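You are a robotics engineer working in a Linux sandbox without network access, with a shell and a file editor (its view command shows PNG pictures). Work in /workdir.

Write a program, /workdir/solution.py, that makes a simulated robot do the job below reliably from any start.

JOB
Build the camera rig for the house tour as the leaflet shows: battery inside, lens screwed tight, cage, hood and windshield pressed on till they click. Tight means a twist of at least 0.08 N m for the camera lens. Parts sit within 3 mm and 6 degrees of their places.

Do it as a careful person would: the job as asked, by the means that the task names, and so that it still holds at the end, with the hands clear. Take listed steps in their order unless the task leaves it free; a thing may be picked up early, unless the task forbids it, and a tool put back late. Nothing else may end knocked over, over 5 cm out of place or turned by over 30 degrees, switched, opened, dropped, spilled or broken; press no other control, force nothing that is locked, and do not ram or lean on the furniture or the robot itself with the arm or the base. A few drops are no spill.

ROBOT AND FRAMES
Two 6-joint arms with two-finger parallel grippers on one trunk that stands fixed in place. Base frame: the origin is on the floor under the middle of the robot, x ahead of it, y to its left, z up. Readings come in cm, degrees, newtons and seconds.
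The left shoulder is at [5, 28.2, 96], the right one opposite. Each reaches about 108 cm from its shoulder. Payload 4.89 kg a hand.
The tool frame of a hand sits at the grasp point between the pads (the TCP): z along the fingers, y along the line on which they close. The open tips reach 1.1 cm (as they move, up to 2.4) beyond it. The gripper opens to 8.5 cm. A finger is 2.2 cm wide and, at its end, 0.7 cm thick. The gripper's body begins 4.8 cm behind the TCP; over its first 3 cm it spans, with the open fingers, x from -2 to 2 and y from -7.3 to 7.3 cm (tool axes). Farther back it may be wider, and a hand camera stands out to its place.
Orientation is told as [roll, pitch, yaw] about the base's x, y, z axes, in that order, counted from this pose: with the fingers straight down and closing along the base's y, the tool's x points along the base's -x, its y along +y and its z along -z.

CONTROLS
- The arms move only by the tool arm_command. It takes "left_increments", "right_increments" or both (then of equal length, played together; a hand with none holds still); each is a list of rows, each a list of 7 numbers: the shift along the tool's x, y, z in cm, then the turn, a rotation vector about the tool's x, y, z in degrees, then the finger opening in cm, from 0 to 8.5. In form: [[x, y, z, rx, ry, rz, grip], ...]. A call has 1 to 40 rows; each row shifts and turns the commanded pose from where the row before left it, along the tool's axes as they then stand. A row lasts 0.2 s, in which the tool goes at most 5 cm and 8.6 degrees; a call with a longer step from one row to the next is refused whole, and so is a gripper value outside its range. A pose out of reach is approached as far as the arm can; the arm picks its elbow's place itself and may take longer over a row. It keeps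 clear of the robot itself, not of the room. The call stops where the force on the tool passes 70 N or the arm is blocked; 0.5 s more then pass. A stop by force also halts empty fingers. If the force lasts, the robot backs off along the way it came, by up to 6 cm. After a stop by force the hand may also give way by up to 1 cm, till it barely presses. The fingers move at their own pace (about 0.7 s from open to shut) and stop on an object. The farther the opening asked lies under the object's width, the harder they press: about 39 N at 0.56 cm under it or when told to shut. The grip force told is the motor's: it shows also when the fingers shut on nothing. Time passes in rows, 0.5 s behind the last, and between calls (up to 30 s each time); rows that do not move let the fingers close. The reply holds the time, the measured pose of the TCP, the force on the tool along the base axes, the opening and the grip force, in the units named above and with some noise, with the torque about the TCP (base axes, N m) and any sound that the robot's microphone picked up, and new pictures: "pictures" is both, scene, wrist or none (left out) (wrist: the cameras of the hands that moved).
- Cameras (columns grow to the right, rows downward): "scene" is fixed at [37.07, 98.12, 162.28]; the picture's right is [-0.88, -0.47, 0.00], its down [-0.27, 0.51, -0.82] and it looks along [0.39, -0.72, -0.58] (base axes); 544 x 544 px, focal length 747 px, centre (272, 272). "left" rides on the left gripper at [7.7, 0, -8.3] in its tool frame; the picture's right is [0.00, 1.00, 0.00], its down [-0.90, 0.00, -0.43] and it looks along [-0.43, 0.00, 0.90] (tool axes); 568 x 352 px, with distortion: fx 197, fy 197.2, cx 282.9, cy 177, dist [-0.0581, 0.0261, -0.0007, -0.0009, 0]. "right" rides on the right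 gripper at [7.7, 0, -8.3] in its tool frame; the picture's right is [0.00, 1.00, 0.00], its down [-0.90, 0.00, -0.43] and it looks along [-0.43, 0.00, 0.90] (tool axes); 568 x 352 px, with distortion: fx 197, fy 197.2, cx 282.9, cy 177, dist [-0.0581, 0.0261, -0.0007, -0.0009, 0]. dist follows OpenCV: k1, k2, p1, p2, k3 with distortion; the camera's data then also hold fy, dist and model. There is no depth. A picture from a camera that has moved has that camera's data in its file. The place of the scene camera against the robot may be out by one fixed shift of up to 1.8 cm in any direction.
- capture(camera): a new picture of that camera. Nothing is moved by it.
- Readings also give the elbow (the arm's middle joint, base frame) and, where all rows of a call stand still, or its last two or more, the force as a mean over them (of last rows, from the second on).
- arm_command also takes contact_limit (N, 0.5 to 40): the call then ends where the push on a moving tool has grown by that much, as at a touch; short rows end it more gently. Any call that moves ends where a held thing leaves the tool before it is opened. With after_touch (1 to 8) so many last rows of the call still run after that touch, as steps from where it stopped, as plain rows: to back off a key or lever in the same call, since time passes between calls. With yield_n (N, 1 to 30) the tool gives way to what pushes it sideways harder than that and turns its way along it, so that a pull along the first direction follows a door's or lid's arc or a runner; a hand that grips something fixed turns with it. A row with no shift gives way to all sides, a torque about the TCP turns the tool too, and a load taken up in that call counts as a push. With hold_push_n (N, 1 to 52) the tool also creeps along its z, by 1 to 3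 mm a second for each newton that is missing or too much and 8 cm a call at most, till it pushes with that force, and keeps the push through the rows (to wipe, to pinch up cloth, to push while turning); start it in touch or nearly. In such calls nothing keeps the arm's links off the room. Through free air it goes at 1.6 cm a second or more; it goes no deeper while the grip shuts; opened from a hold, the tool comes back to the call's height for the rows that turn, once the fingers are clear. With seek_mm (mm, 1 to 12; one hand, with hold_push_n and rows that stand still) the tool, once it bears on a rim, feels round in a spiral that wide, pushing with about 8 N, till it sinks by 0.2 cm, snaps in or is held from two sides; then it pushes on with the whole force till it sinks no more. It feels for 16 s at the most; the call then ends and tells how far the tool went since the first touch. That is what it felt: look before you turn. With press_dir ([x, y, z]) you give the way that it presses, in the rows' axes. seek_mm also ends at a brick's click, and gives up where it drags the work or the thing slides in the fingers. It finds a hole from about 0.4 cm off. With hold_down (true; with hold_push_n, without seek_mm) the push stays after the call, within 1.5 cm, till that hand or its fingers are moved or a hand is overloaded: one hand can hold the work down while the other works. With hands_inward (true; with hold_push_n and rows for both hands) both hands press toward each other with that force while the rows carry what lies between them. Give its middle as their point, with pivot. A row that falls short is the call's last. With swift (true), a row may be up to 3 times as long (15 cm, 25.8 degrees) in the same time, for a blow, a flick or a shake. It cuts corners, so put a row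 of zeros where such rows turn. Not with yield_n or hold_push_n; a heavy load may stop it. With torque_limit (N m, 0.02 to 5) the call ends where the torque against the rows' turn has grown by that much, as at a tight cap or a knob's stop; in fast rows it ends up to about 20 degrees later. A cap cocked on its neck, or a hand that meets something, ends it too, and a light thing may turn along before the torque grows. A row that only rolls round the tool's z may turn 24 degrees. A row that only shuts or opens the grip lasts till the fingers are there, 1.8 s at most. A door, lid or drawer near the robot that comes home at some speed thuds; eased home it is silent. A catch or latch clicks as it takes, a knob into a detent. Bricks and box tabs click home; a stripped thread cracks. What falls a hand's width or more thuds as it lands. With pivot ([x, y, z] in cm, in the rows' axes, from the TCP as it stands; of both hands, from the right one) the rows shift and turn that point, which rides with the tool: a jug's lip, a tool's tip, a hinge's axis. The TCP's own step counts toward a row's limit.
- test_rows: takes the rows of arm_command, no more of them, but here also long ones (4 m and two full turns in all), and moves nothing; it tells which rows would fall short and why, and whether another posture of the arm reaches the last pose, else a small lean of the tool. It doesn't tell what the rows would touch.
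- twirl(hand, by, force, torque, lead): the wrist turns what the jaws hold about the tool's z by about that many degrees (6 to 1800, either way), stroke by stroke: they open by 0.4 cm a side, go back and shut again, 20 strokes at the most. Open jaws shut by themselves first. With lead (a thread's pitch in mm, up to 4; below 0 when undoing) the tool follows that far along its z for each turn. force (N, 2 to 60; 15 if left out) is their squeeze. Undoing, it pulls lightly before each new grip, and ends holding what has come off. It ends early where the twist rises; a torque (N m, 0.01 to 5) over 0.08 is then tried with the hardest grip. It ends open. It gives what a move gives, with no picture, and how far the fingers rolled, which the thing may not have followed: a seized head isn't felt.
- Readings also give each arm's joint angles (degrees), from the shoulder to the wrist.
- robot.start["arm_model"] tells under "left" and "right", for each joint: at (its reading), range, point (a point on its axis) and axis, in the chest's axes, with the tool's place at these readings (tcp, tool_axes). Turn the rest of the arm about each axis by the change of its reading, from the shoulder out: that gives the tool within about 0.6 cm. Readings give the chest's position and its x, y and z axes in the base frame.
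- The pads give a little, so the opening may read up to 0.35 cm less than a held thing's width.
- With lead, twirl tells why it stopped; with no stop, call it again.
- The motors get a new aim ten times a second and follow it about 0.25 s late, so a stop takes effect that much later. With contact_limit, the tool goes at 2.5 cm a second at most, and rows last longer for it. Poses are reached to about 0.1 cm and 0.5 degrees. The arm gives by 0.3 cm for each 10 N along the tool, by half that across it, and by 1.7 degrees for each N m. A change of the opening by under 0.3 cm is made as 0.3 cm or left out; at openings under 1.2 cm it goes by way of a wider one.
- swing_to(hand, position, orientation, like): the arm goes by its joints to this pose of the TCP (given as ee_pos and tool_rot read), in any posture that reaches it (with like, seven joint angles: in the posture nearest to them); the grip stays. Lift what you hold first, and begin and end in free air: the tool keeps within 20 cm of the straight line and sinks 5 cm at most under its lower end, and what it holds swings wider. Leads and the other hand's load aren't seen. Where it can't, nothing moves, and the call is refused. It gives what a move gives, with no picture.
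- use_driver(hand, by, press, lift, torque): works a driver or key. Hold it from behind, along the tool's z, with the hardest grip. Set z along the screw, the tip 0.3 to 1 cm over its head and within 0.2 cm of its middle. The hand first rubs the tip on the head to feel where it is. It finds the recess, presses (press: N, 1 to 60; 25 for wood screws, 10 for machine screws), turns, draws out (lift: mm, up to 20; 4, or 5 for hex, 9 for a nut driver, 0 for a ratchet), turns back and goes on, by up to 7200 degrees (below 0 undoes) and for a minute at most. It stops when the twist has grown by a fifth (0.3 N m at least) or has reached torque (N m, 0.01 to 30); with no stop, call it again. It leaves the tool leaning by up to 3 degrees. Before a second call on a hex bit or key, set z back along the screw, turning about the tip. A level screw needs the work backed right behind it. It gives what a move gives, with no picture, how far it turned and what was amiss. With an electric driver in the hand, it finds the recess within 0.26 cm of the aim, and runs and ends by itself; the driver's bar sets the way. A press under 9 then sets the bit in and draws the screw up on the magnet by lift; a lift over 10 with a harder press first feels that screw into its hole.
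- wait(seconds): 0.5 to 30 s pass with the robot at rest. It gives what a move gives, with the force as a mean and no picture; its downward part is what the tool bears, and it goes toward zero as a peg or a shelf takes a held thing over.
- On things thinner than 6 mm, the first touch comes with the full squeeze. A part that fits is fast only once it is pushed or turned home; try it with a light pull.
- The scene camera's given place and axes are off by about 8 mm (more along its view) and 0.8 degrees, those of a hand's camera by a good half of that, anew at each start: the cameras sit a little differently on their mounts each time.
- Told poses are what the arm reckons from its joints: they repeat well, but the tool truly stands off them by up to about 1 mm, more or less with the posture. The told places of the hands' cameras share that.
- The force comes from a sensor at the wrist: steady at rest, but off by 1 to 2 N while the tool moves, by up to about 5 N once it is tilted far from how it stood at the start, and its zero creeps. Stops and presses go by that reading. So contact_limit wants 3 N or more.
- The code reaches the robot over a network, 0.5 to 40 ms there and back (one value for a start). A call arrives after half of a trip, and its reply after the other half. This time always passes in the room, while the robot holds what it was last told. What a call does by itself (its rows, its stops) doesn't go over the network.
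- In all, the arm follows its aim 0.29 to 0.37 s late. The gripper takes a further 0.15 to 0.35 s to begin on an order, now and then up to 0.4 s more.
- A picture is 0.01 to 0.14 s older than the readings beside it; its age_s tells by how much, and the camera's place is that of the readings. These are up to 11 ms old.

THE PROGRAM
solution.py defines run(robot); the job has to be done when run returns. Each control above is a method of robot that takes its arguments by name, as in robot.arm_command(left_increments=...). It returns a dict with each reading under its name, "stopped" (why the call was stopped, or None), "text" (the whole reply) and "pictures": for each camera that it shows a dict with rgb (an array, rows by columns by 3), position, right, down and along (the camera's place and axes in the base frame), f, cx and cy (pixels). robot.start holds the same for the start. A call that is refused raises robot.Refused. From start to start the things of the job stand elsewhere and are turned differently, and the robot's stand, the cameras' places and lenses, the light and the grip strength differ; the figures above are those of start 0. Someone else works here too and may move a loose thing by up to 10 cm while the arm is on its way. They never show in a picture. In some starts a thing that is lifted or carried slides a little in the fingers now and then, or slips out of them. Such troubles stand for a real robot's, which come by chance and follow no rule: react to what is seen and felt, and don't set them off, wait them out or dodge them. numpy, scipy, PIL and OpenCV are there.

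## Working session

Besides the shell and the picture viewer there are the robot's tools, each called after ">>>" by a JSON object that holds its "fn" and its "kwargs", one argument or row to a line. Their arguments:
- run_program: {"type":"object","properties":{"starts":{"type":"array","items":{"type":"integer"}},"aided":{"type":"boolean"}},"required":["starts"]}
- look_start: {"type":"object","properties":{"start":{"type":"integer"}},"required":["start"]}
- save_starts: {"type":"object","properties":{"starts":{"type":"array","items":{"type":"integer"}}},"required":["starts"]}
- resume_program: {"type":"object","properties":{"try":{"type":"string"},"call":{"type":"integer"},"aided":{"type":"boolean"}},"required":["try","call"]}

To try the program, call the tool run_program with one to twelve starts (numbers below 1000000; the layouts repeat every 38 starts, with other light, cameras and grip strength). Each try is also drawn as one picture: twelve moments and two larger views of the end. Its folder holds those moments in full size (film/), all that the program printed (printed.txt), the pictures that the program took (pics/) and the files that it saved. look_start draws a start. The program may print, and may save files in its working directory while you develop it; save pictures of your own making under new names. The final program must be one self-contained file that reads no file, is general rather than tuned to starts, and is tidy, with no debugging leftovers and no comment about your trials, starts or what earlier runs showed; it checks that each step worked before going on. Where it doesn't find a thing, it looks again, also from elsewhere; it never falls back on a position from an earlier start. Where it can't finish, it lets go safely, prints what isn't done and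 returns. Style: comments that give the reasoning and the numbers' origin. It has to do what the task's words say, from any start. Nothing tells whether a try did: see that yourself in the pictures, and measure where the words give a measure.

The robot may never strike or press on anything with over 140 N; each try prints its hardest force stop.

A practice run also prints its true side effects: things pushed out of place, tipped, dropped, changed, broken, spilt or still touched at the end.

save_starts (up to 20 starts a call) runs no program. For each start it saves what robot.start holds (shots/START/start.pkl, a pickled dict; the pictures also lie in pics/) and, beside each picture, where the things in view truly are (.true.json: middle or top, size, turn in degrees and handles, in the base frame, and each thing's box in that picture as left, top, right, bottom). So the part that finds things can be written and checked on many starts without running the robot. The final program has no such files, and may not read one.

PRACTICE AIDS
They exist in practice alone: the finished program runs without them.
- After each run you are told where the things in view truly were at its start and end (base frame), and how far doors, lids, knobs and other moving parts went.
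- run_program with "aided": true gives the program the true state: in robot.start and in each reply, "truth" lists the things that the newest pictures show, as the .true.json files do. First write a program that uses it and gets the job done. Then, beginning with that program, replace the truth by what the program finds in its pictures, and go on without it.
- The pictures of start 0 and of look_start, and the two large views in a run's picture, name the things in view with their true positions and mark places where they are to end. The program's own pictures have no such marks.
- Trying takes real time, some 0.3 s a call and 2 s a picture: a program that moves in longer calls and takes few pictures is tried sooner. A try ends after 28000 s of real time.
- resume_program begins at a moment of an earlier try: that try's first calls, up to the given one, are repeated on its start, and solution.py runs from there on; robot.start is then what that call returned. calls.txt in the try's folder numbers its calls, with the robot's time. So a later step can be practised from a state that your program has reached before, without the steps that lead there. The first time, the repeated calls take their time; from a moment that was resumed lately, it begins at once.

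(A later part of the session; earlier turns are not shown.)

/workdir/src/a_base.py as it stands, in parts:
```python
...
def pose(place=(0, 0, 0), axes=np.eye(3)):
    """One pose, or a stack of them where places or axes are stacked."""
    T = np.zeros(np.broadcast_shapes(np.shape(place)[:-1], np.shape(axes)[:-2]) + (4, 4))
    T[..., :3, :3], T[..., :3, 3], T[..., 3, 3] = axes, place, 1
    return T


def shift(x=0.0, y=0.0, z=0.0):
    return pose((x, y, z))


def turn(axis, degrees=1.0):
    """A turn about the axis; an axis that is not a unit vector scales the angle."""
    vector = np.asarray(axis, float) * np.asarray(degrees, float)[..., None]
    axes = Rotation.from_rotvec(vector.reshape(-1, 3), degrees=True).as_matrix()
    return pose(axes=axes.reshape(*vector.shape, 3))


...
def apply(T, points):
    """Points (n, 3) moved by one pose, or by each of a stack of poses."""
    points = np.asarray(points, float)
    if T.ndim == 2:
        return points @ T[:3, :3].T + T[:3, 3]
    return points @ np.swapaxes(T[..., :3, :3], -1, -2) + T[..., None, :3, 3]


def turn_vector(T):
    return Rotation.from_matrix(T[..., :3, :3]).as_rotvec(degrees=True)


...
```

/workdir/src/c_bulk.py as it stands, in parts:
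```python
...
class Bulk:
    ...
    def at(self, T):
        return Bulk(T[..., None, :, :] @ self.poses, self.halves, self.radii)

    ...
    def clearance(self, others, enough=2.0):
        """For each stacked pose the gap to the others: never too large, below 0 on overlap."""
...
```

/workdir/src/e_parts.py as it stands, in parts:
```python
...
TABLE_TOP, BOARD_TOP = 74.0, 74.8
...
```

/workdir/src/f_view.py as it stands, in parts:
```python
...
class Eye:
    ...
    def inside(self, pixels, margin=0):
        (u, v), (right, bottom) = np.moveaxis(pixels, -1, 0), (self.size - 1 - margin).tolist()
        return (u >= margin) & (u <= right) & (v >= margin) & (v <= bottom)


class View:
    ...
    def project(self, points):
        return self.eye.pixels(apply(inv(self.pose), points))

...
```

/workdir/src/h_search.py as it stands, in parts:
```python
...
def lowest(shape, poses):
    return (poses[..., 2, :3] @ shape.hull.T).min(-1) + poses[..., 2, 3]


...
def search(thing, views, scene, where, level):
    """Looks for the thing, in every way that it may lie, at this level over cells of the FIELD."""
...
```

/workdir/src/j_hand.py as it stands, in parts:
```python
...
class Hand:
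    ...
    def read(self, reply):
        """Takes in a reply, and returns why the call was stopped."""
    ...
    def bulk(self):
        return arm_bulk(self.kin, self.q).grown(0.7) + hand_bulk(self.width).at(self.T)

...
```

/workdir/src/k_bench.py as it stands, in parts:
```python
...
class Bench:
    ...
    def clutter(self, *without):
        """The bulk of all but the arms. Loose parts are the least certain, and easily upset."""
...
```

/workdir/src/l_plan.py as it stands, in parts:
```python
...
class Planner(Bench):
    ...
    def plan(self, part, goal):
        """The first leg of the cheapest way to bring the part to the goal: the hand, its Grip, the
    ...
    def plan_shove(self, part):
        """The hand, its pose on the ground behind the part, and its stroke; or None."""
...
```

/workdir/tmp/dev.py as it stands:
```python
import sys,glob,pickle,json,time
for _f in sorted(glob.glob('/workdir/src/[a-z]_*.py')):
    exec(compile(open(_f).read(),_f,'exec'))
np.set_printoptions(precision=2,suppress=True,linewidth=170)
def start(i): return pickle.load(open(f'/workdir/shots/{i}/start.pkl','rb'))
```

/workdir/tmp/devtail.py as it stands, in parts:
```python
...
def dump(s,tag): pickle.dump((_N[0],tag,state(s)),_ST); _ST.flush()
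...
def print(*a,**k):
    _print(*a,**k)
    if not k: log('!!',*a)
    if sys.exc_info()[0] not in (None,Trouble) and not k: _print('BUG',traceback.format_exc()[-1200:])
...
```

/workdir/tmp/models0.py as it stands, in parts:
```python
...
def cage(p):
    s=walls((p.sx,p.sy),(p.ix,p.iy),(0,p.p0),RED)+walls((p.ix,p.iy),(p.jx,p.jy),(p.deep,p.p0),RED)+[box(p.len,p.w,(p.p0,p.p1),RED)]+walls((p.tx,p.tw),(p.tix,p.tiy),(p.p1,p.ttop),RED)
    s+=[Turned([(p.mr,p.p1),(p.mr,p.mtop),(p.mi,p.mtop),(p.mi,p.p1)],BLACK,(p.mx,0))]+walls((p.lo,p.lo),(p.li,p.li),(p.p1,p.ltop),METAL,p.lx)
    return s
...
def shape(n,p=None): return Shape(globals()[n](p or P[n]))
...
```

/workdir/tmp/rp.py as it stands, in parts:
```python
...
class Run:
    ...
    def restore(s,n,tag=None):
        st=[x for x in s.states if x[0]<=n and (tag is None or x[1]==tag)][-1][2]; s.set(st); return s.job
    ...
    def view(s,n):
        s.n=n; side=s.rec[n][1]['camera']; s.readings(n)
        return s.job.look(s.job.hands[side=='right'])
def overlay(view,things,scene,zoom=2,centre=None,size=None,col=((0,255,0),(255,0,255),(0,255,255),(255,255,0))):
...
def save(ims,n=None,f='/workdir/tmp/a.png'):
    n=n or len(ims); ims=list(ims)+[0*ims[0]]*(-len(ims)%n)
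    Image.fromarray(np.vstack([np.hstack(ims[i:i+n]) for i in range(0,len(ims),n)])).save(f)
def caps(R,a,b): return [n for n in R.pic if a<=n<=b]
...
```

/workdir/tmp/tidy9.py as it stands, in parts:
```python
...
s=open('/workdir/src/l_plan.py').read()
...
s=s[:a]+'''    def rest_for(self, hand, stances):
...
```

```bash
cd /workdir && cat src/j_hand.py && cat src/i_grasp.py
```

```text
# ----------------------------------------------------------------------------------------------
# One arm with its gripper and camera
# ----------------------------------------------------------------------------------------------

BEHIND = "the arm is more than a row short of where it should be"


class Trouble(Exception):
    """Something did not go as it should, so the table has to be looked at anew."""


class Hand:
    def __init__(self, robot, side):
        self.robot, self.side = robot, side
        self.kin, self.eye = Kinematics(robot.start, side), Eye(robot.start["pictures"][side])
        self.mirror = np.array([1, 1 if side == "left" else -1, 1])
        # The held part, the TCP's pose in its frame, and the opening that was asked to grip it.
        self.load = self.grasp = self.hold = None
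        self.snaps = 0
        self.read(robot.start)
        self.aim, self.opening = self.T, self.width     # what the arm and the jaws were last told

    def read(self, reply):
        """Takes in a reply, and returns why the call was stopped."""
        side = self.side
        axes = Rotation.from_euler("xyz", reply[side + "_tool_rot"], degrees=True).as_matrix()
        self.T = pose(reply[side + "_ee_pos"], axes @ FINGERS_DOWN)
        self.q = np.array(reply[side + "_joint angles"])[JOINTS]
        self.width = min(reply[side + "_width"], 8.5)
        self.pinch, self.borne = reply[side + "_gripper_force"], -reply[side + "_contact_force"][2]
        self.text = reply["text"]
        self.snaps += any("heard" in line and ("snap" in line or "click" in line)
                          for line in self.text.splitlines())
        if self.load:
            self.load.pose = self.T @ inv(self.grasp)
        return reply["stopped"]

    def take(self, part):
        self.load, self.grasp, self.hold = part, inv(part.pose) @ self.T, self.opening
        part.views, part.approaches, part.on, part.fast = [], 0, False, False

    @property
    def empty(self):
        """Jaws that have met nothing are either shut, or stand as asked without pressing."""
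        return self.width < 0.12 or (self.pinch < 1.5 and self.width < self.opening + 0.12)

    def lose(self):
        """Rises from where the part may now lie, and counts its place as unknown."""
        part, self.load = self.load, None
        part.pose = None
        self.line(shift(z=5) @ self.aim, 1.0, contact_limit=8)
        raise Trouble(f"the {part.name} has slipped out of the {self.side} hand")

    # What the arm can do

    def bulk(self):
        return arm_bulk(self.kin, self.q).grown(0.7) + hand_bulk(self.width).at(self.T)

    @property
    def laden(self):
        """The bulk of the hand and its load, in the tool's frame."""
        return hand_bulk(self.width) + (self.load.bulk.at(inv(self.grasp)) if self.load
                                        else NOTHING)

    def strain(self, q):
        """A cost that grows toward a stretched elbow, a folded wrist or a joint's end."""
        slack = np.min([q[:, 2] - 10, 75 - np.abs(q[:, 4] - 90),
                        np.minimum(q - self.kin.low, self.kin.high - q).min(1) - 4], 0)
        with np.errstate(invalid="ignore"):
            return np.where(slack > 0, np.exp(-slack / 8), np.inf)

    def room(self, poses, hand, obstacles, fold=0.4):
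        """For each pose of the TCP, which carries the bulk hand: the gap to the obstacles. Minus
        infinity where it is out of reach, or where the hand is nearer than fold to the forearm."""
        q = self.kin.inverse(poses)
        gaps = np.full(len(q), -np.inf)
        k = np.isfinite(self.strain(q))
        if k.any():
            forearm = bar(self.kin.points[2], self.kin.points[3], 4.5)
            whole = arm_bulk(self.kin, q[k]).grown(0.7) + hand.at(poses[k])
            folded = hand.at(inv(self.kin.links(q[k])[:, 2]) @ poses[k])
            gaps[k] = np.where(folded.clearance(forearm) > fold,
                               whole.clearance(obstacles), -np.inf)
        return gaps

    def legs(self, stops, cm, degrees):
        """Poses through the stops in steps of at most this size. The TCP goes straight, while the
        hand turns as it would if the joints turned evenly. None if a stop is out of reach."""
        q, poses = self.kin.inverse(stops), []
        if np.isnan(q).any():
            return None
        for A, B, qa, qb in zip(stops, stops[1:], q, q[1:]):
            coarse = self.kin.forward(np.linspace(qa, qb, 21))
            turned = 20 * gap(coarse[:-1], coarse[1:])[1].max()
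            count = int(max(gap(A, B)[0] / cm, turned / degrees)) + 1
            leg = self.kin.forward(np.linspace(qa, qb, count + 1))
            leg[:, :3, 3] = np.linspace(A[:3, 3], B[:3, 3], count + 1)
            poses += [*leg[1:-1], B, B]     # a row of rest keeps the corner from being cut
        return np.array(poses)

    def route(self, goals, obstacles):
        """Stops on a way to the first of the goals that has one, or None. It keeps 1.5 cm clear, or
        as much as its ends allow. Low ways are tried first, so that a load would not fall far."""
        laden = self.laden

        def room(poses, sag):       # a load may have slid down unseen by this much
            gaps = self.room(poses, laden, obstacles, -0.5)
            if self.load:
                sunk = self.load.bulk.at(shift(z=-sag) @ poses @ inv(self.grasp))
                gaps = np.minimum(gaps, sunk.clearance(obstacles))
            return gaps

        goals = np.reshape(goals, (-1, 4, 4))
        goals = goals[room(goals, 0) > 0]
        if not len(goals):
            raise Trouble(f"the {self.side} hand has no room where it is to go")
        attempts = [(goal, n) for goal in goals for n in range(20)]
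        attempts += zip(itertools.cycle(goals), range(20, 300))
        random = np.random.default_rng(0)
        for goal, attempt in attempts:
            ends = np.array([self.aim, goal])
            vias = pose(np.outer(ends[:, 2, 3].max() + 4 * (attempt - 1) - ends[:, 2, 3], Z)) @ ends
            if attempt > 6:     # backed off along the fingers, rolled and shifted at random
                vias = (pose(random.normal((0, 0, 3), 2 + attempt / 25, (2, 3))) @ ends
                        @ pose(np.outer(random.uniform(-10, 0, 2), Z))
                        @ turn(Z, random.normal(0, attempt / 6, 2)))
            stops = np.array([self.aim, *vias, goal]) if attempt else ends
            poses = self.legs(stops, 1.0, 3.0)
            if poses is not None:
                sag = 2.5 if attempt < 100 else 0
                spare = np.nan_to_num(room(ends, sag), neginf=0.3) - 0.1
                away = gap(poses[:, None], ends)[0]
                # A start that seems to touch something has to be left quickly.
                need = spare + 0.2 * away + np.minimum(0.5 * away, np.maximum(-spare, 0))
                need = np.minimum(need.min(1), 1.5 if attempt < 150 else 0.8)
                if (room(poses, sag) >= need).all():
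                    return stops
        return None

    # Moves

    def rows(self, aims, **options):
        """One call that leads the arm's aim through these poses; returns why it stopped, or None.

        Rows count from the last aim, which the arm misses by up to 0.5 mm and 0.25 degrees about
        each axis. Counting them from the measured pose would add that error a second time."""
        chain = np.concatenate([[self.aim], aims])
        steps = inv(chain[:-1]) @ chain[1:]
        rows = np.c_[steps[:, :3, 3], turn_vector(steps), np.full(len(steps), self.opening)]
        increments = {self.side + "_increments": rows.tolist()}
        stopped = self.read(self.robot.arm_command(**increments, **options))
        touch = re.search(r"row (\d+).*row's line", stopped or "")
        self.aim = chain[int(touch[1])] if touch else chain[-1]
        if touch or "hold_push_n" in options:
            way = unit((self.aim - chain[int(touch[1]) - 1])[:3, 3]) if touch else self.aim[:3, 2]
            self.aim = pose(way * (way @ (self.T - self.aim)[:3, 3])) @ self.aim
        distance, angle = gap(self.aim, self.T)
        if (stopped and not touch) or distance > 1.5 or angle > 4:
            self.aim = self.T
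        if self.load and self.opening == self.hold:
            if self.empty or self.hold == 0 and "left the tool" in (stopped or ""):
                self.lose()
        return stopped

    def follow(self, poses, again=4, **options):
        """Moves through the poses, a row for each; returns why it stopped, or None."""
        for first in range(0, len(poses), 40):
            distance, angle = gap(self.aim, poses[first])
            if distance > 4.9 or angle > 8.4:
                return BEHIND
            stopped = self.rows(poses[first:first + 40], **options)
            if again and "left the tool" in (stopped or ""):    # said also of foam that gives way
                distance, angle = gap(self.aim, poses[first:first + 40])
                return self.follow(poses[first + (distance + angle / 2).argmin():], again - 1,
                                   **options)
            if stopped:
                return stopped
        return None

    def line(self, goal, step=2.0, **options):
        distance, angle = gap(self.aim, goal)
        count = int(max(distance / step, angle / 6)) + 1
        return self.follow(blend(self.aim, squared(goal), np.arange(1, count + 1) / count),
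                           **options)

    def settle(self, goal):
        """Goes straight to a near goal, and makes up for an aim that was misjudged."""
        for _ in range(3):
            if self.line(goal):
                raise Trouble(f"the {self.side} arm was stopped")
            distance, angle = gap(self.T, goal)
            if distance < 0.15 and angle < 0.9:
                break
            self.aim = self.T

    def edge_away(self, obstacles):
        """Feels its way out of a tight spot or a strained posture, to the roomiest pose nearby."""
        steps = np.random.default_rng(1).normal(0, [2, 2, 2, 8, 8, 15], (300, 6))
        path = self.aim @ small_move(np.multiply.outer([0.25, 0.5, 0.75, 1], steps))
        gaps = np.array([self.room(poses, self.laden, obstacles, fold)
                         for poses, fold in zip(path, (-2, -1, 0, 1))])
        merit = np.maximum(gaps[:3], -1).sum(0) + gaps[3] - self.strain(self.kin.inverse(path[3]))
        self.line(path[3, merit.argmax()], 0.5, contact_limit=6)

    def try_to_reach(self, goals, obstacles):
        """Tells whether it got there: the robot ends a call where the arm would meet itself."""
        stops = self.route(goals, obstacles)
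        if stops is None:
            return False
        # A loose thing, up to 10 cm high, may have been moved by 10 cm since it was seen. It would
        # give way sideways but not downward, so the hand feels its last way down.
        poses = self.legs(stops, 3.5, 7.0)
        heights = -self.laden.at(np.r_[stops[:1], poses]).reach(-Z) - TABLE_TOP
        risky = (heights[1:] < 11) & (np.diff(heights) < -0.2) & (gap(poses, stops[-1])[0] < 10)
        quick, felt = np.split(poses, [np.r_[risky, True].argmax()])
        if self.follow(quick) not in (None, BEHIND):
            raise Trouble(f"the {self.side} arm was stopped on its way")
        free = self.aim
        if self.follow(felt, contact_limit=10) not in (None, BEHIND):
            self.line(free, contact_limit=10)
            raise Trouble(f"the {self.side} hand has met something on its way")
        distance, angle = gap(self.T, stops[-1])
        if distance > 4 or angle > 8:
            return False
        if distance > 0.15 or angle > 0.9:
            self.settle(stops[-1])
        return True

    def travel(self, goals, obstacles):
        if not self.try_to_reach(goals, obstacles):
            self.edge_away(obstacles)
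            if not self.try_to_reach(goals, obstacles):
                raise Trouble(f"the {self.side} arm finds no free way")

    def jaws(self, opening):
        if opening != self.opening:
            self.opening = opening
            self.follow(self.aim[None])

    def twirl(self, **options):
        self.read(self.robot.twirl(hand=self.side, **options))
        self.aim, self.opening = self.T, self.width

    def picture(self):
        return self.robot.capture(camera=self.side)["pictures"][self.side]


# ----------------------------------------------------------------------------------------------
# The parts: where each belongs and how it can be gripped
# ----------------------------------------------------------------------------------------------

class Grip:
    """Poses of the TCP in a part's frame that close on the same two faces, with their costs.
    shut: the opening to ask for, which sets the squeeze. flush: the tips must reach the table."""

    def __init__(self, width, poses, costs, shut=0.0, flush=False):
        self.width, self.poses, self.costs = width, poses, costs
        self.shut, self.flush = shut, flush
        self.opening = min(width + 1.4, 8.5)
        self.bulk = finger_bulk(width + 0.1) + hand_bulk(self.opening)


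def find_grasps(part, across, *extents):
    """The Grip on two faces of a box in the part's frame; across numbers the closing axis.

    For each direction of approach, in steps of 15 degrees, it keeps the fingertip positions with
    the best hold: of all, and of those that stay over the table or over the host's rim."""
    ends, closing = np.array([span(extent) for extent in extents], float), np.eye(3)[across]
    grip = Grip(np.ptp(ends[across]), None, None, part.squeeze)
    ends[across] = ends[across].mean()
    cells = [np.linspace(a, b, int((b - a) / 0.2) + 1) for a, b in ends]
    face = np.array(list(itertools.product(*cells)))
    # A round part touches along a line, which holds about as well as a strip of 1.5 cm.
    cell_area = np.prod([b - a or 1.5 for a, b in np.delete(ends, across, 0)]) / len(face)
    floors = [(up, (part.shape.hull @ up).min() + margin) for up in part.ups or [Z]
              for margin in (0.25, 0.9)]
    floors += [(part.way, (part.shape.hull @ part.way).min() + part.rim + 0.2)]
    first = frame(ends.mean(1), np.roll(closing, 1), np.roll(closing, 2))
    poses, costs = [], []
    for F in (first @ turn(Y, a) @ turn(Z, b) for a in range(0, 360, 15) for b in (0, 180)):
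        x, _, z = apply(inv(F), face).T
        tips = np.array(list(itertools.product(np.arange(-8, 9) * 0.35, [0],
                                               z.min() + np.arange(0.6, 5, 0.1))))
        aside, behind = 1.1 - np.abs(x - tips[:, :1]), tips[:, 2:] - z
        touch = np.clip(np.minimum(aside, np.minimum(behind, 3.76 - behind)) / 0.5, 0, 1)
        area = touch.sum(1) * cell_area
        tips, touch, area = tips[area > 0.4], touch[area > 0.4], area[area > 0.4]
        # Weight and push twist the part in the jaws unless they pass through the touched patch.
        touch /= touch.sum(1, keepdims=True)
        arm = touch @ face - part.shape.middle * Z
        cost = (1.5 / area + 0.3 * np.abs(touch @ x - tips[:, 0])
                + 0.05 * np.linalg.norm(arm, axis=1)
                + 0.4 * np.linalg.norm(np.cross(arm, part.way), axis=1))
        tried = F @ pose(tips - fingertip(grip.width) * Z)
        for error in (-0.3, 0.3):       # the hand may come in this far to one side
            cost[grip.bulk.at(tried @ shift(error)).clearance(part.bulk, 0.1) < 0.04] = np.inf
        hands = grip.bulk.at(tried)
        above = [np.isfinite(cost)] + [-hands.reach(-up) >= floor for up, floor in floors]
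        best = {np.where(a & b, cost, np.inf).argmin()
                for a, b in itertools.combinations_with_replacement(above, 2)
                if (a & b & above[0]).any()}
        poses += [tried[k] for k in sorted(best)]
        costs += [cost[k] for k in sorted(best)]
    grip.poses, grip.costs = np.array(poses), np.array(costs)
    return grip


def edge_grip():
    """A filter that has fallen flat offers only its side edges, which get a gentle 18 N. The poses
    are 5 mm short of the table; the rest is felt."""
    poses = [frame((0, side * (0.36 + fingertip(4.6)), z), -side * Y, way * Z)
             for z in (3.6, 1.7) for side in (1, -1) for way in (1, -1)]
    return Grip(4.6, np.array(poses), np.full(8, 2.0), shut=4.1, flush=True)


class Part(Thing):
    """seat: its pose on its host. It comes off along way, in its own frame, and is clear of the
    host after rim cm. faces: for find_grasps. push: the force that makes it click, if it does.
    slack: how far over its seat it is guided so well that it may be let go, to slide home.
    weight: in N, as the wrist reads it."""

    def __init__(self, name, host, seat, rim, faces, spins=1, ups=(), way=Z, push=0, squeeze=0.0,
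                 slack=0.0, weight=0.9):
        super().__init__(name, spins, ups)
        self.host, self.seat, self.rim, self.way, self.slack = host, seat, rim, way, slack
        self.faces, self.push, self.squeeze, self.weight = faces, push, squeeze, weight
        self.fastens = bool(push) or name == "lens"
        self.on = self.fast = False
        self.approaches, self.shoved_from = 0, []     # since it was last picked up or shoved

    def grips(self):
        grips = [find_grasps(self, *faces) for faces in self.faces]
        return grips + [edge_grip()] if self.name == "filter" else grips

    @property
    def steady(self):
        """The stances that it may be set down in."""
        stances = self.stances
        if self.name == "filter":       # too thin to stand
            stances = stances[np.abs(stances[:, 2, 1]) > 0.9]
        if self.name == "camera":       # not on its button, nor on its mount
            stances = stances[(stances[:, 2, 1] > -0.5) & (stances[:, 2, 2] > -0.5)]
        return stances[::2]

    @property
    def home(self):
        return self.like(self.host.pose @ self.seat, self.pose)

    @property
    def height(self):
        """How far it is from its seat, along the way on."""
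        return (inv(self.home) @ self.pose)[:3, 3] @ self.way

    @property
    def lodged(self):
        """Whether it sticks on or in its host, and so has to come off the way it goes on."""
        if self.pose is None or not (self.host and self.host.on):
            return False
        return bool(gap(self.pose, self.home)[0] < self.rim + 0.5 and angle_between(
            self.pose[:3, :3] @ self.way, self.home[:3, :3] @ self.way) < 35)


def make_parts():
    """The parts in the leaflet's order. Seats and rims are the heights that the hand feels."""
    any_side, round_part = [Z, -Z, Y, -Y, X, -X], {"spins": 24, "ups": [Z, Y, -Z]}
    column, cell = (3.56, 2.96, (5.5, 10)), (2.4, 1.8, (0, 6.2))
    tripod = Part("tripod", None, None, 0, [(0, *column), (1, *column)], weight=4.0)
    battery = Part("battery", tripod, shift(z=5.2), 4.8, [(0, *cell), (1, *cell)], 2, [Z, Y, X],
                   slack=2.0)
    cage = Part("cage", tripod, shift(z=8.8), 1.2,
                [(1, 4.58, 3.98, (0, 4.57)), (0, 6.48, 3.98, (3.4, 4.57)),
                 (0, 4.58, 3.98, (0, 2.85))], ups=any_side[:4], push=24, weight=1.4)
    body = (5.6, 5.54, (0, 3.19))
    camera = Part("camera", cage, shift(0, 1.6, 6.2) @ turn(X, 90), 1.17, [(0, *body), (1, *body)],
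                  ups=any_side, way=Y, weight=2.0)
    lens = Part("lens", camera, shift(0, 0.57, 3.2), 0.55, [(0, 3.32, 0, (0.5, 2.28))],
                **round_part)
    hood = Part("hood", lens, shift(z=2.38), 0.65, [(0, 4.08, 0, (0.72, 2.0))], push=19,
                **round_part)
    light = Part("light", cage, shift(6.9, 0, 3.4), 1.57,
                 [(1, 4.0, (-1.0, 1.16), (2.9, 6.44)), (0, 5.38, (-1.7, 1.16), (2.16, 6.44))]
                 + [(1, rail, (-1.7, 1.16), (2.16, 6.44))
                    for rail in ((2.04, 2.69), (-2.69, -2.04))], ups=any_side)
    gel = Part("filter", light, shift(0, -1.21, 2.55), 3.89, [(1, 4.0, 0.28, (0, 5.32))], 2,
               [Z, Y, X], slack=2.0)
    microphone = Part("microphone", cage, shift(-6.7, 0, 3.4), 1.78,
                      [(0, 1.6, 0, (4.3, 7.85)), (0, 1.6, 0, (0, 3.8))], **round_part)
    windshield = Part("windshield", microphone, shift(z=4.25), 3.9, [(0, 3.38, 0, (0.42, 4.14))],
                      push=9, squeeze=2.3, **round_part)       # foam: 4 N at this opening
    return [tripod, battery, cage, camera, lens, hood, light, gel, microphone, windshield]
```

```bash
cd /workdir && cat > tmp/t94.py <<'EOF'
exec(open('/workdir/tmp/rp.py').read())
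R=Run('083_start168')
J=R.restore(512,'advance'); P={p.name:p for p in J.parts}
for t in J.scene: print(t.name, np.round(t.middle,1), np.round(turn_vector(t.pose),0))
ims=[]
for n in caps(R,472,512):
    Jn=R.restore(512,'advance'); v=R.view(n)
    px=v.project(P['filter'].middle)
    if v.eye.inside(px): ims.append(overlay(v,[P['filter'],P['microphone']],J.scene,2,P['filter'].middle,300))
print(len(ims))
save(ims[:12],4)
EOF
python tmp/t94.py
```

```text
table [100.2   2.7  72.5] [ 0.  0. -0.]
leaflet [108.8  10.3  87.3] [ 0.  0. 10.]
left board [79.3 30.5 74.9] [0. 0. 1.]
right board [ 81.  -25.5  75.1] [-0.  0.  0.]
tripod [78.7  0.1 79.2] [ -0.   0. -91.]
battery [76.7  0.1 82.3] [ 0.  0. 89.]
cage [76.7  0.1 85.4] [ -0.   0. -91.]
camera [76.5  0.1 89. ] [ 69. -70. -70.]
lens [73.6  0.2 89.6] [ 15. -89. -16.]
hood [71.8  0.2 89.6] [-32. -86.  31.]
light [76.4 -6.8 89.4] [ -0.   0. -91.]
filter [79.3 -7.3 74.1] [ 35. 108. 106.]
microphone [84.2 -7.5 75.1] [  6. 120. 117.]
windshield [ 63.9 -24.5  75.6] [ 72. -65. -74.]
13
```

View /workdir/tmp/a.png

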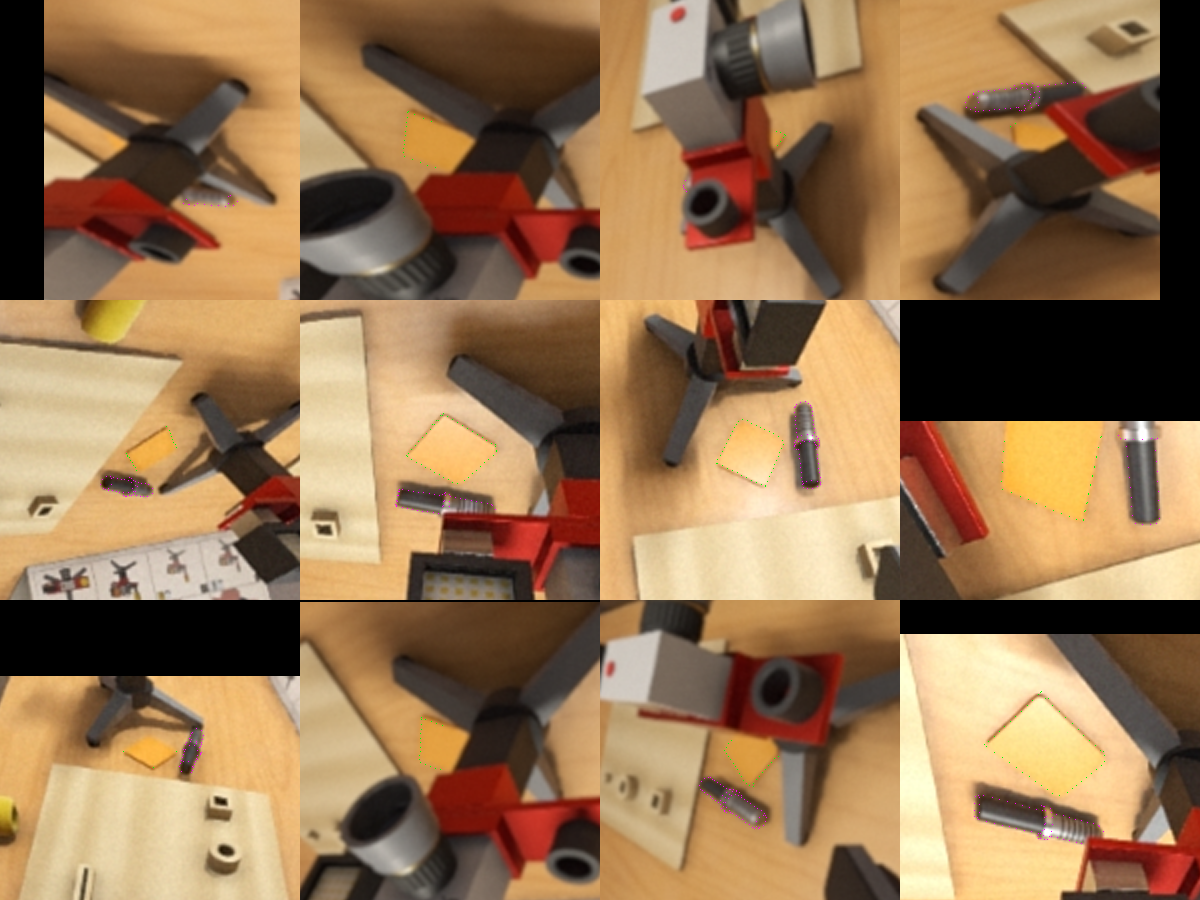

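```bash
cd /workdir && sed -n 122,222p src/k_bench.py; grep -n -A22 "def tripod" src/e_parts.py; grep -n "tripod" src/e_parts.py
```

```text
            places = np.array([(x, y, z)
                               for z in (88, 94, 100) for y in (50, 40) for x in (72, 64)])
            goals = pose(places * hand.mirror, np.array([hand.T[:3, :3], FINGERS_DOWN])[:, None])
            goals = goals.reshape(-1, 4, 4)
            goal = goals[hand.room(goals, hand.laden, self.clutter(hand.load)).argmax()]
        if gap(hand.T, goal)[0] > 1:
            self.travel(hand, goal)

    # Looking

    def look(self, hand):
        pads = hand.T @ turn(Z, [0, 180]) @ shift(0, hand.width / 2, fingertip(hand.width))
        bulk = sum(((finger_bulk(h.width) + palm_bulk(h.width)).at(h.T) for h in self.hands),
                   NOTHING)
        other = self.other(hand)
        return View(hand.picture(), hand.eye, bulk + arm_bulk(other.kin, other.q), pads)

    def look_round(self, hand, stations):
        """A view from each station, or from higher up where there is no room for the hand."""
        views = []
        self.park(self.other(hand))
        hand.jaws(8.5)
        for place, target, wide in stations:
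            poses = aims(place + np.outer([0, 4, 8, 12], Z), target).reshape(-1, 4, 4)
            obstacles = self.clutter() + self.other(hand).bulk()
            cost = (np.abs(hand.kin.inverse(poses) - hand.q).max(1) / 300
                    - np.abs(poses[:, :3, 1] @ wide) + np.repeat([0, 0.4, 0.8, 1.2], 24))
            free = np.flatnonzero(hand.room(poses, hand_bulk(8.5), obstacles) > 1)
            if len(free):
                self.travel(hand, poses[free[cost[free].argsort()[:10]]])
                views.append(self.look(hand))
        return views

    def survey(self):
        """Views of the whole table from the empty hands, from other places each time."""
        offset = np.random.default_rng(self.surveys).normal(0, 3 * (self.surveys > 0), (7, 3))
        self.surveys += 1
        views = []
        for hand in self.hands:
            if not hand.load:
                views += self.look_round(hand, [
                    (place * hand.mirror + aside * [1, 1, 0], target * hand.mirror, wide)
                    for (place, target, wide), aside in zip(SURVEY, offset)])
        return views

    def ground(self, thing):
        """The cells of the FIELD on which the thing may be found."""
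        points = np.dstack([FIELD, np.full(FIELD.shape[:2], TABLE_TOP)])
        where = (np.abs(FIELD - self.table.middle[:2]) < self.table.shape.high[:2] - 1).all(-1)
        if thing in self.boards:
            where &= (FIELD[..., 1] > self.table.middle[1]) == (thing is self.boards[0])
        if thing is not self.leaflet:       # neither under the leaflet nor behind it
            x, y, _ = np.moveaxis(apply(inv(self.leaflet.pose), points), -1, 0)
            where &= (x < 0) | (np.abs(y) > 22)
        return where

    def find(self, thing, views):
        """Searches the views. A find has edges where the model has them: a share of 0.7 or more
        is usual, while shadows and print that are taken for a part stay under 0.5."""
        where, finds = self.ground(thing), []
        # A part that has slipped may also have come to lie on the cage or on the camera.
        shelves = [level for part, level in ((self.cage, 12.2), (self.camera, 17.8)) if part.on]
        for level in [0, 0, 0, *shelves]:
            if level:
                where = np.linalg.norm(FIELD - self.tripod.pose[:2, 3], axis=-1) < 10
            gain, support = search(thing, views, self.scene, where, level)
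            finds.append((support * (gain > 0.5), thing.pose))
            if finds[-1][0] > 0.6:
                break
            where = where & (np.linalg.norm(FIELD - thing.middle[:2], axis=-1) > 7)
        support, thing.pose = max(finds, key=lambda find: find[0])
        thing.doubted = False
        thing.views = [view for view in views if view.eye.inside(view.project(thing.middle))]
        # These two have nearly the same outline either way round.
        vote = {"battery": label_vote, "windshield": hole_vote}.get(thing.name)
        if vote and vote(thing, thing.views) < 0:
            thing.pose = thing.upended
            fit(thing.views, [loose(thing)], self.scene)
        return support

    def first_survey(self):
        """Finds the large things, fits the cameras' true seats to them, then finds the parts."""
        views = self.survey()
        for hand in self.hands:
            get_used_to(hand.eye, [view for view in views if view.eye is hand.eye])
        find_table(self.table, views)
        for thing in (self.leaflet, *self.boards, self.tripod):
            self.find(thing, views)
        support = fit(views, [standing([thing]) for thing in self.scene], self.scene,
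                      (5, 4, 3, 2, 1.5, 1, 1, 0.8, 0.8), calibrate=True)
        if min(support.values()) < 0.5:
            for thing in self.scene:
                thing.pose = None
            raise Trouble("the table, its boards and the tripod are not seen clearly")
        self.find_parts(self.parts[1:], views)

    def find_parts(self, parts, views):
        """Large ones first, since each find helps to explain the pictures for the next."""
        for part in parts:
            part.pose = None
        for part in sorted(parts, key=lambda part: -part.shape.faces[2].mean()):
11:def tripod_solids():
12-    """The origin is on the table under the column; the single leg points back, along +y."""
13-    solids = walls((3.56, 2.96), (2.5, 1.9), (5.2, 10.0), BLACK)
14-    solids += [box(3.56, 2.96, (4.0, 5.2), BLACK),
15-               Turned([(0, 2.4), (2.4, 2.4), (2.4, 4.0), (0, 4.0)], BLACK)]
16-    leg = [(r, y, z) for r, width, heights in ((1.5, 2.24, (2.2, 3.83)), (9.23, 1.42, (0.4, 1.08)))
17-           for y in span(width) for z in heights]
18-    return solids + [Block(apply(turn(Z, a), leg), GREY) for a in (90, 210, 330)]
19-
20-
21-def cage_solids():
22-    """The origin is under the skirt; the round socket is at -x, the square shoe at +x."""
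23-    return (walls((4.58, 3.98), (3.66, 3.06), (0, 2.85), RED)
24-            + walls((3.66, 3.06), (2.8, 2.2), (1.15, 2.85), RED)
25-            + walls((6.48, 3.98), (5.73, 3.33), (3.4, 4.57), RED)
26-            + walls((2.38, 2.38), (1.48, 1.48), (3.4, 4.97), METAL, (6.9, 0))
27-            + [box(16.4, 3.98, (2.85, 3.4), RED),
28-               Turned([(1.3, 3.4), (1.3, 5.18), (0.86, 5.18), (0.86, 3.4)], BLACK, (-6.7, 0))])
29-
30-
31-def camera_solids():
32-    """The origin is on the back; the lens mount faces +z, the red button +y."""
33-    button = [(1.7 + 0.52 * np.cos(a), y, 1.58 + 0.52 * np.sin(a))
11:def tripod_solids():
68:    "tripod": tripod_solids(),
94:    "tripod": sum((crate(8.6, 2.24, 1.2).at(turn(Z, a) @ shift(5.0, 0, 2.0) @ turn(Y, 19.5))
```

```bash
cd /workdir && cat src/c_bulk.py; sed -n 1,200p src/d_robot.py | grep -n -E "def |^[A-Z_]+ =" 
```

```text
# ----------------------------------------------------------------------------------------------
# Clearances
# ----------------------------------------------------------------------------------------------

class Bulk:
    """Boxes with rounded corners that enclose something; poses may be stacked, (..., n, 4, 4)."""

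    def __init__(self, poses, halves, radii):
        self.poses, self.halves, self.radii = poses, halves, radii

    def __add__(self, other):
        lead = np.broadcast_shapes(self.poses.shape[:-3], other.poses.shape[:-3])
        poses = [np.broadcast_to(b.poses, lead + b.poses.shape[-3:]) for b in (self, other)]
        return Bulk(np.concatenate(poses, -3), np.vstack([self.halves, other.halves]),
                    np.r_[self.radii, other.radii])

    def at(self, T):
        return Bulk(T[..., None, :, :] @ self.poses, self.halves, self.radii)

    def grown(self, margin):
        return Bulk(self.poses, self.halves, self.radii + margin)

    def reach(self, direction):
        """How far it extends in a unit direction."""
        extents = (np.abs(direction @ self.poses[..., :3, :3]) * self.halves).sum(-1)
        return (self.poses[..., :3, 3] @ direction + extents + self.radii).max(-1)

    def clearance(self, others, enough=2.0):
        """For each stacked pose the gap to the others: never too large, below 0 on overlap."""
        mine, theirs = self.poses.reshape(-1, len(self.radii), 4, 4), others.poses.reshape(-1, 4, 4)
        if len(mine) > 300:     # in portions, to spare memory
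            return np.concatenate([Bulk(some, self.halves, self.radii).clearance(others, enough)
                                   for some in np.array_split(mine, len(mine) // 300 + 1)])
        least = np.full(len(mine), float(enough))
        axes, places = theirs[:, :3, :3], theirs[:, :3, 3]
        centres = mine[..., :3, 3] @ np.swapaxes(axes, 0, 1).reshape(3, -1)
        centres = centres.reshape(*mine.shape[:2], len(axes), 3)
        centres -= np.einsum("kij,ki->kj", axes, places)
        outside = np.linalg.norm(np.maximum(np.abs(centres) - others.halves, 0), axis=-1)
        reach = np.linalg.norm(self.halves, axis=1) + self.radii
        m, i, k = np.nonzero(outside - reach[:, None] - others.radii < enough)
        # Each near pair in the other box's frame. The gap along any line is a lower bound; it is
        # exact along a face's normal, across two edges, or between the nearest points.
        R, t = np.swapaxes(axes[k], 1, 2) @ mine[m, i, :3, :3], centres[m, i, k]
        a, b, point = self.halves[i], others.halves[k], t
        for _ in range(3):
            on_other = np.clip(point, -b, b)
            local = np.clip(np.einsum("pij,pi->pj", R, on_other - t), -a, a)
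            point = t + np.einsum("pij,pj->pi", R, local)
        own = np.swapaxes(R, 1, 2)
        lines = unit(np.concatenate([np.broadcast_to(np.eye(3), R.shape), own,
                                     (point - np.clip(point, -b, b))[:, None]]
                                    + [np.cross(own, e) for e in np.eye(3)], 1))
        gaps = (np.abs(lines @ t[..., None]) - np.abs(lines) @ b[..., None]
                - np.abs(lines @ R) @ a[..., None])[..., 0]
        gaps[np.linalg.norm(lines, axis=-1) < 0.5] = -np.inf
        np.minimum.at(least, m, gaps.max(1, initial=-np.inf) - self.radii[i] - others.radii[k])
        return least

    def cast(self, eye, rays):
        """For unit rays from the eye: the distance to the first box that does not hold the eye."""
        depth = np.full(len(rays), np.inf)
        for T, half, radius in zip(self.poses.reshape(-1, 4, 4), self.halves, self.radii):
            toward, half = T[:3, 3] - eye, half + radius
            near = np.flatnonzero(toward @ toward - (rays @ toward) ** 2 < half @ half)
            slope = rays[near] @ T[:3, :3] + 1e-12
            middle, reach = toward @ T[:3, :3] / slope, half / np.abs(slope)
            first = (middle - reach).max(1)
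            hit = (first < (middle + reach).min(1)) & (first > 0)
            depth[near[hit]] = np.minimum(depth[near[hit]], first[hit])
        return depth


NOTHING = Bulk(np.zeros((0, 4, 4)), np.zeros((0, 3)), np.zeros(0))


def crate(x, y, z, radius=0.0):
    """A box along the axes; each extent is a (from, to) pair, or a size about zero."""
    ends = np.array([span(x), span(y), span(z)], float)
    return Bulk(pose(ends.mean(1))[None], np.abs(ends @ [-0.5, 0.5])[None], np.array([radius]))


def bar(a, b, radius, width=0.0):
    """A rod from a to b, widened across itself toward x."""
    a, b = np.array(a, float), np.array(b, float)
    across = X if abs(unit(b - a)[0]) < 0.99 else Y
    return crate(width, 0, (0, np.linalg.norm(b - a)), radius).at(frame(a, b - a, across))


def drum(radius, z):
    """An eight-sided prism round a cylinder along z."""
    side = crate(2 * radius, 0.83 * radius, z)
    return sum((side.at(turn(Z, a)) for a in (45, 90, 135)), side)
7:JOINTS = [0, 1, 3, 4, 5, 6]     # of the seven readings the third belongs to no joint
10:def rotated(v, axis, degrees):
19:    def __init__(self, start, side):
30:    def links(self, q):
43:    def forward(self, q):
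46:    def inverse(self, T):
83:def fingertip(width):
88:def finger_links(width):
96:def finger_bulk(width):
104:def palm_bulk(width):
113:def hand_bulk(width):
118:def arm_bulk(kin, q):
132:PAD = [Block([(side * x, y, z) for side in (1, -1) for y in layer
```

```bash
cd /workdir && cat > tmp/t95.py <<'EOF'
exec(open('/workdir/tmp/rp.py').read())
import time,sys
R=Run('083_start168')
rng=np.random.default_rng(int(sys.argv[1]))
names=['cage','camera','lens','hood','light','filter','microphone','windshield']
out=[]
t0=time.time()
while time.time()-t0<float(sys.argv[2]):
    J=R.restore(512,'advance'); P={p.name:p for p in J.parts}
    name=names[rng.integers(len(names))]; part=P[name]; k=J.parts.index(part)
    for p in J.parts[1:]:
        p.on=p.fast=J.parts.index(p)<k; p.shoved_from=[]
        p.pose=p.host.pose@p.seat if p.on else None
    st=part.steady; c=J.cage.host.pose[:3,3]
    for _ in range(200):
        r,a=13*np.sqrt(rng.random()),rng.random()*6.283
        spot=np.array([c[0]+r*np.cos(a),c[1]+r*np.sin(a),TABLE_TOP])
        S=turn(Z,rng.random()*360)@st[rng.integers(len(st))]
        S=pose(-apply(S,part.shape.middle)*[1,1,0])@S; S[2,3]-=lowest(part.shape,S)
        T=pose(spot)@S
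        if np.ptp(apply(T,part.shape.hull)[:,2])>4.7 and name not in('cage',): continue
        if part.bulk.at(shift(z=0.3)@T).clearance(J.clutter(part,J.table))[0]>-0.1: break
    else: continue
    part.pose=T; t=time.time()
    leg=J.plan(part,part.host.pose@part.seat)
    res='plan' if leg else 'shove' if J.plan_shove(part) else 'STUCK'
    print(name,np.round(part.middle-c,1),res,'%.1f'%(time.time()-t),flush=True)
    out.append((name,T,res))
pickle.dump(out,open('/workdir/tmp/mc%s.pkl'%sys.argv[1],'wb'))
EOF
(python tmp/t95.py 1 150 > tmp/mc1.txt &  python tmp/t95.py 2 150 > tmp/mc2.txt; wait); cat tmp/mc1.txt tmp/mc2.txt | awk '{print $1,$(NF-1)}' | sort | uniq -c; grep -h STUCK tmp/mc?.txt | sort
```

```text
      5 cage plan
      4 camera plan
      1 filter plan
      1 filter shove
      1 hood STUCK
      7 hood plan
      1 lens STUCK
     11 lens plan
      2 light STUCK
      5 light plan
      1 light shove
      4 microphone plan
      1 microphone shove
      3 windshield plan
hood [ 4.9 -3.3  2. ] STUCK 3.0
lens [5.8 3.  1.7] STUCK 1.9
light [5.1 5.6 1.4] STUCK 2.1
light [6.6 4.1 1.4] STUCK 1.5
```

```bash
cd /workdir && for f in runs/0[4-8]*_start*/log.txt; do python - "$f" <<'EOF'
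import sys,re
L=open(sys.argv[1]).read().split('\n')
for i,l in enumerate(L):
    m=re.search(r'the (\w+) has slipped out',l)
    if m:
        for l2 in L[i+1:i+16]:
            if ' find '+m[1] in l2:
                nxt=[x for x in L[i+1:i+22] if ' plan ' in x or 'shove' in x or '!!' in x][:1]
                print(sys.argv[1][5:18],l2.split('find')[1][:40],'|',(nxt or [''])[0][:60]); break
EOF
done
```

```text
041_start25/l  battery 0.92 [86.26 16.69 74.78] [-0.01 | 101 plan battery left w2.4 lean 1 ('rest', array([89.05, 10.
041_start26/l  windshield 0.00 [142.35  29.95  76.75]  | 396 !! Looking again, since the windshield is not found.
041_start34/l  windshield 0.00 [139.43 -21.14  77.23]  | 463 !! Looking again, since the windshield is not found.
041_start35/l  battery 0.94 [62.96 28.87 75.09] [-1.   | 103 plan battery right w1.8 lean 29 final 400s
041_start35/l  cage 0.82 [83.33 30.51 77.29] [-0.   -0 | 
041_start39/l  camera 0.85 [78.65 32.66 76.65] [0.   0 | 200 plan camera left w5.6 lean 29 final 738s
041_start39/l  microphone 0.86 [ 87.7  -57.96  75.03]  | 409 plan microphone right w1.6 lean 1 ('rest', array([ 88.55
043_start49/l  filter 0.78 [ 80.57 -43.05  77.31] [-0. | 318 plan filter right w0.3 lean 2 final 772s
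043_start49/l  windshield 0.74 [ 96.08 -52.18  75.63]  | 428 plan windshield right w3.4 lean 14 final 962s
043_start49/l  windshield 0.82 [102.72 -15.64  75.61]  | 485 !! Looking again, since the windshield had to be drawn i
044_start77/l  camera 0.78 [68.2  37.59 76.8 ] [ 1.    | 149 plan camera left w5.5 lean 61 ('rest', array([73.99, 47.
044_start78/l  microphone 0.83 [82.   17.99 75.89] [-0 | 378 plan microphone left w1.6 lean 6 final 895s
044_start78/l  microphone 0.87 [74.7  51.27 75.08] [ 0 | 467 plan microphone left w1.6 lean 7 final 1076s
044_start79/l  battery 0.89 [94.08 38.49 77.9 ] [-0. - | 104 plan battery left w1.8 lean 0 final 248s
044_start79/l  filter 0.66 [89.5  -8.47 75.96] [ 0.2   | 369 !! Looking again, since the filter had to be drawn into 
044_start80/l  hood 0.76 [ 71.74 -21.45  74.9 ] [ 0. - | 238 plan hood right w4.1 lean 0 final 618s
044_start83/l  windshield 0.00 [131.77  61.07  76.23]  | 430 !! Looking again, since the windshield is not found.
050_start90/l  battery 0.93 [95.26 31.76 75.13] [ 1.   | 100 plan battery left w1.8 lean 0 ('rest', array([89. , 50.6
050_start94/l  windshield 0.73 [78.75 16.1  75.75] [0. | 381 plan windshield left w3.4 lean 43 final 1151s
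051_start124/  cage 0.79 [86.8  32.6  77.29] [ 0.   -0 | 129 plan cage left w4.0 lean 0 final 304s
051_start124/  cage 0.80 [83.45 22.41 77.33] [-0.  0.  | 186 plan cage left w4.0 lean 0 final 382s
051_start124/  windshield 0.82 [75.84  3.6  93.39] [-0 | 467 plan windshield right w3.4 lean 41 final 1062s
052_start103/  battery 0.93 [66.19 32.71 77.01] [-0.   | 99 plan battery left w1.8 lean 0 final 247s
052_start97/l  camera 0.81 [68.81 37.03 76.3 ] [ 0.1   | 375 plan camera left w5.6 lean 21 final 655s
052_start97/l  filter 0.77 [ 75.77 -26.76  77.3 ] [-0. | 552 plan filter right w0.3 lean 1 final 1021s
052_start97/l  filter 0.74 [ 72.49 -10.6   74.89] [0.0 | 605 plan filter left w4.6 lean 1 final 1098s
052_start97/l  filter 0.69 [76.44 -8.31 74.86] [0.01 1 | 667 plan filter left w4.6 lean 1 final 1190s
053_start105/  windshield 0.75 [86.6  16.57 75.66] [ 0 | 413 plan windshield left w3.4 lean 2 final 1104s
053_start107/  hood 0.77 [ 76.03 -19.42  75.76] [-0.01 | 279 plan hood right w4.1 lean 1 final 862s
053_start108/  cage 0.81 [82.74 17.16 77.36] [0. 0. 1. | 124 plan cage left w4.0 lean 0 final 362s
053_start108/  cage 0.74 [81.5  11.1  75.93] [-0.  1.  | 177 plan cage left w6.5 lean 15 ('rest', array([86. , 28. , 
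053_start108/  lens 0.69 [ 96.63 -34.8   75.66] [0.    | 303 plan lens right w3.3 lean 16 ('rest', array([ 89.39, -44
053_start138/  light 0.82 [ 80.94 -23.19  77.47] [-1.  | 303 plan light left w2.2 lean 45 final 935s
053_start138/  filter 0.78 [ 79.2  -38.02  77.37] [-0. | 545 plan filter right w0.3 lean 5 final 1285s
053_start138/  windshield 0.77 [ 81.9  -23.06  76.45]  | 659 plan windshield right w3.4 lean 29 final 1484s
054_start114/  camera 0.81 [71.23 24.89 76.33] [0.14 0 | 161 plan camera left w5.6 lean 29 final 395s
054_start135/  camera 0.86 [64.37 42.58 75.73] [-0.    | 174 plan camera left w5.6 lean 29 final 409s
054_start135/  windshield 0.76 [ 94.29 -22.79  76.45]  | 400 plan windshield right w3.4 lean 16 final 913s
058_start139/  windshield 0.75 [64.2   9.48 75.67] [ 0 | 481 plan windshield left w3.4 lean 15 final 1017s
059_start141/  windshield 0.85 [ 98.39 -25.44  75.66]  | 382 plan windshield right w3.4 lean 17 ('rest', array([ 81.1
060_start9/lo  camera 0.81 [83.62 23.22 76.63] [0.   0 | 193 plan camera left w5.6 lean 30 final 500s
060_start9/lo  camera 0.82 [83.74 23.47 76.58] [-0.    | 254 plan camera left w5.6 lean 30 final 597s
062_start150/  light 0.86 [ 81.72 -25.07  76.12] [-0.  | 268 plan light right w5.4 lean 45 ('rest', array([ 79.77, -2
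062_start151/  battery 0.94 [78.6  27.27 75.92] [-1.   | 101 plan battery left w1.8 lean 15 final 370s
062_start153/  tripod 0.88 [83.29  1.02 79.2 ] [-0.  0 | 77 plan tripod left w3.0 lean 0 final 375s
062_start153/  cage 0.75 [87.44 21.02 76.67] [-0.    1 | 171 plan cage left w4.6 lean 45 ('rest', array([89.  , 29.5 
064_start153/  windshield 0.83 [91.55 -3.96 75.49] [ 0 | 172 plan windshield right w3.4 lean 13 ('rest', array([ 83.4
065_start155/  battery 0.95 [86.43 23.25 74.84] [0.    | 100 plan battery left w2.4 lean 29 ('rest', array([75.5, 28.
067_start159/  filter 0.73 [ 71.76 -33.94  74.94] [ 0. | 197 plan filter right w4.6 lean 2 ('rest', array([ 78.5 , -4
068_start163/  windshield 0.81 [ 93.97 -51.98  75.57]  | 354 plan windshield right w3.4 lean 13 final 912s
068_start164/  windshield 0.00 [144.03 -24.63  77.27]  | 443 !! Looking again, since the windshield is not found.
068_start165/  camera 0.86 [69.22 47.63 76.44] [-0.12  | 205 plan camera left w5.6 lean 26 final 506s
068_start165/  filter 0.71 [ 73.62 -31.16  77.38] [ 0. | 408 plan filter right w0.3 lean 1 final 1015s
083_start168/  cage 0.75 [84.97 25.73 77.26] [-0. -0.  | 124 plan cage left w4.0 lean 0 final 329s
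083_start168/  filter 0.66 [ 81.07 -18.18  74.88] [0.  | 455 plan filter right w4.6 lean 1 final 1030s
083_start168/  filter 0.84 [79.3  -7.3  74.14] [ 0.01  | 512 !! Looking again, since no grasp brings the filter to it
```

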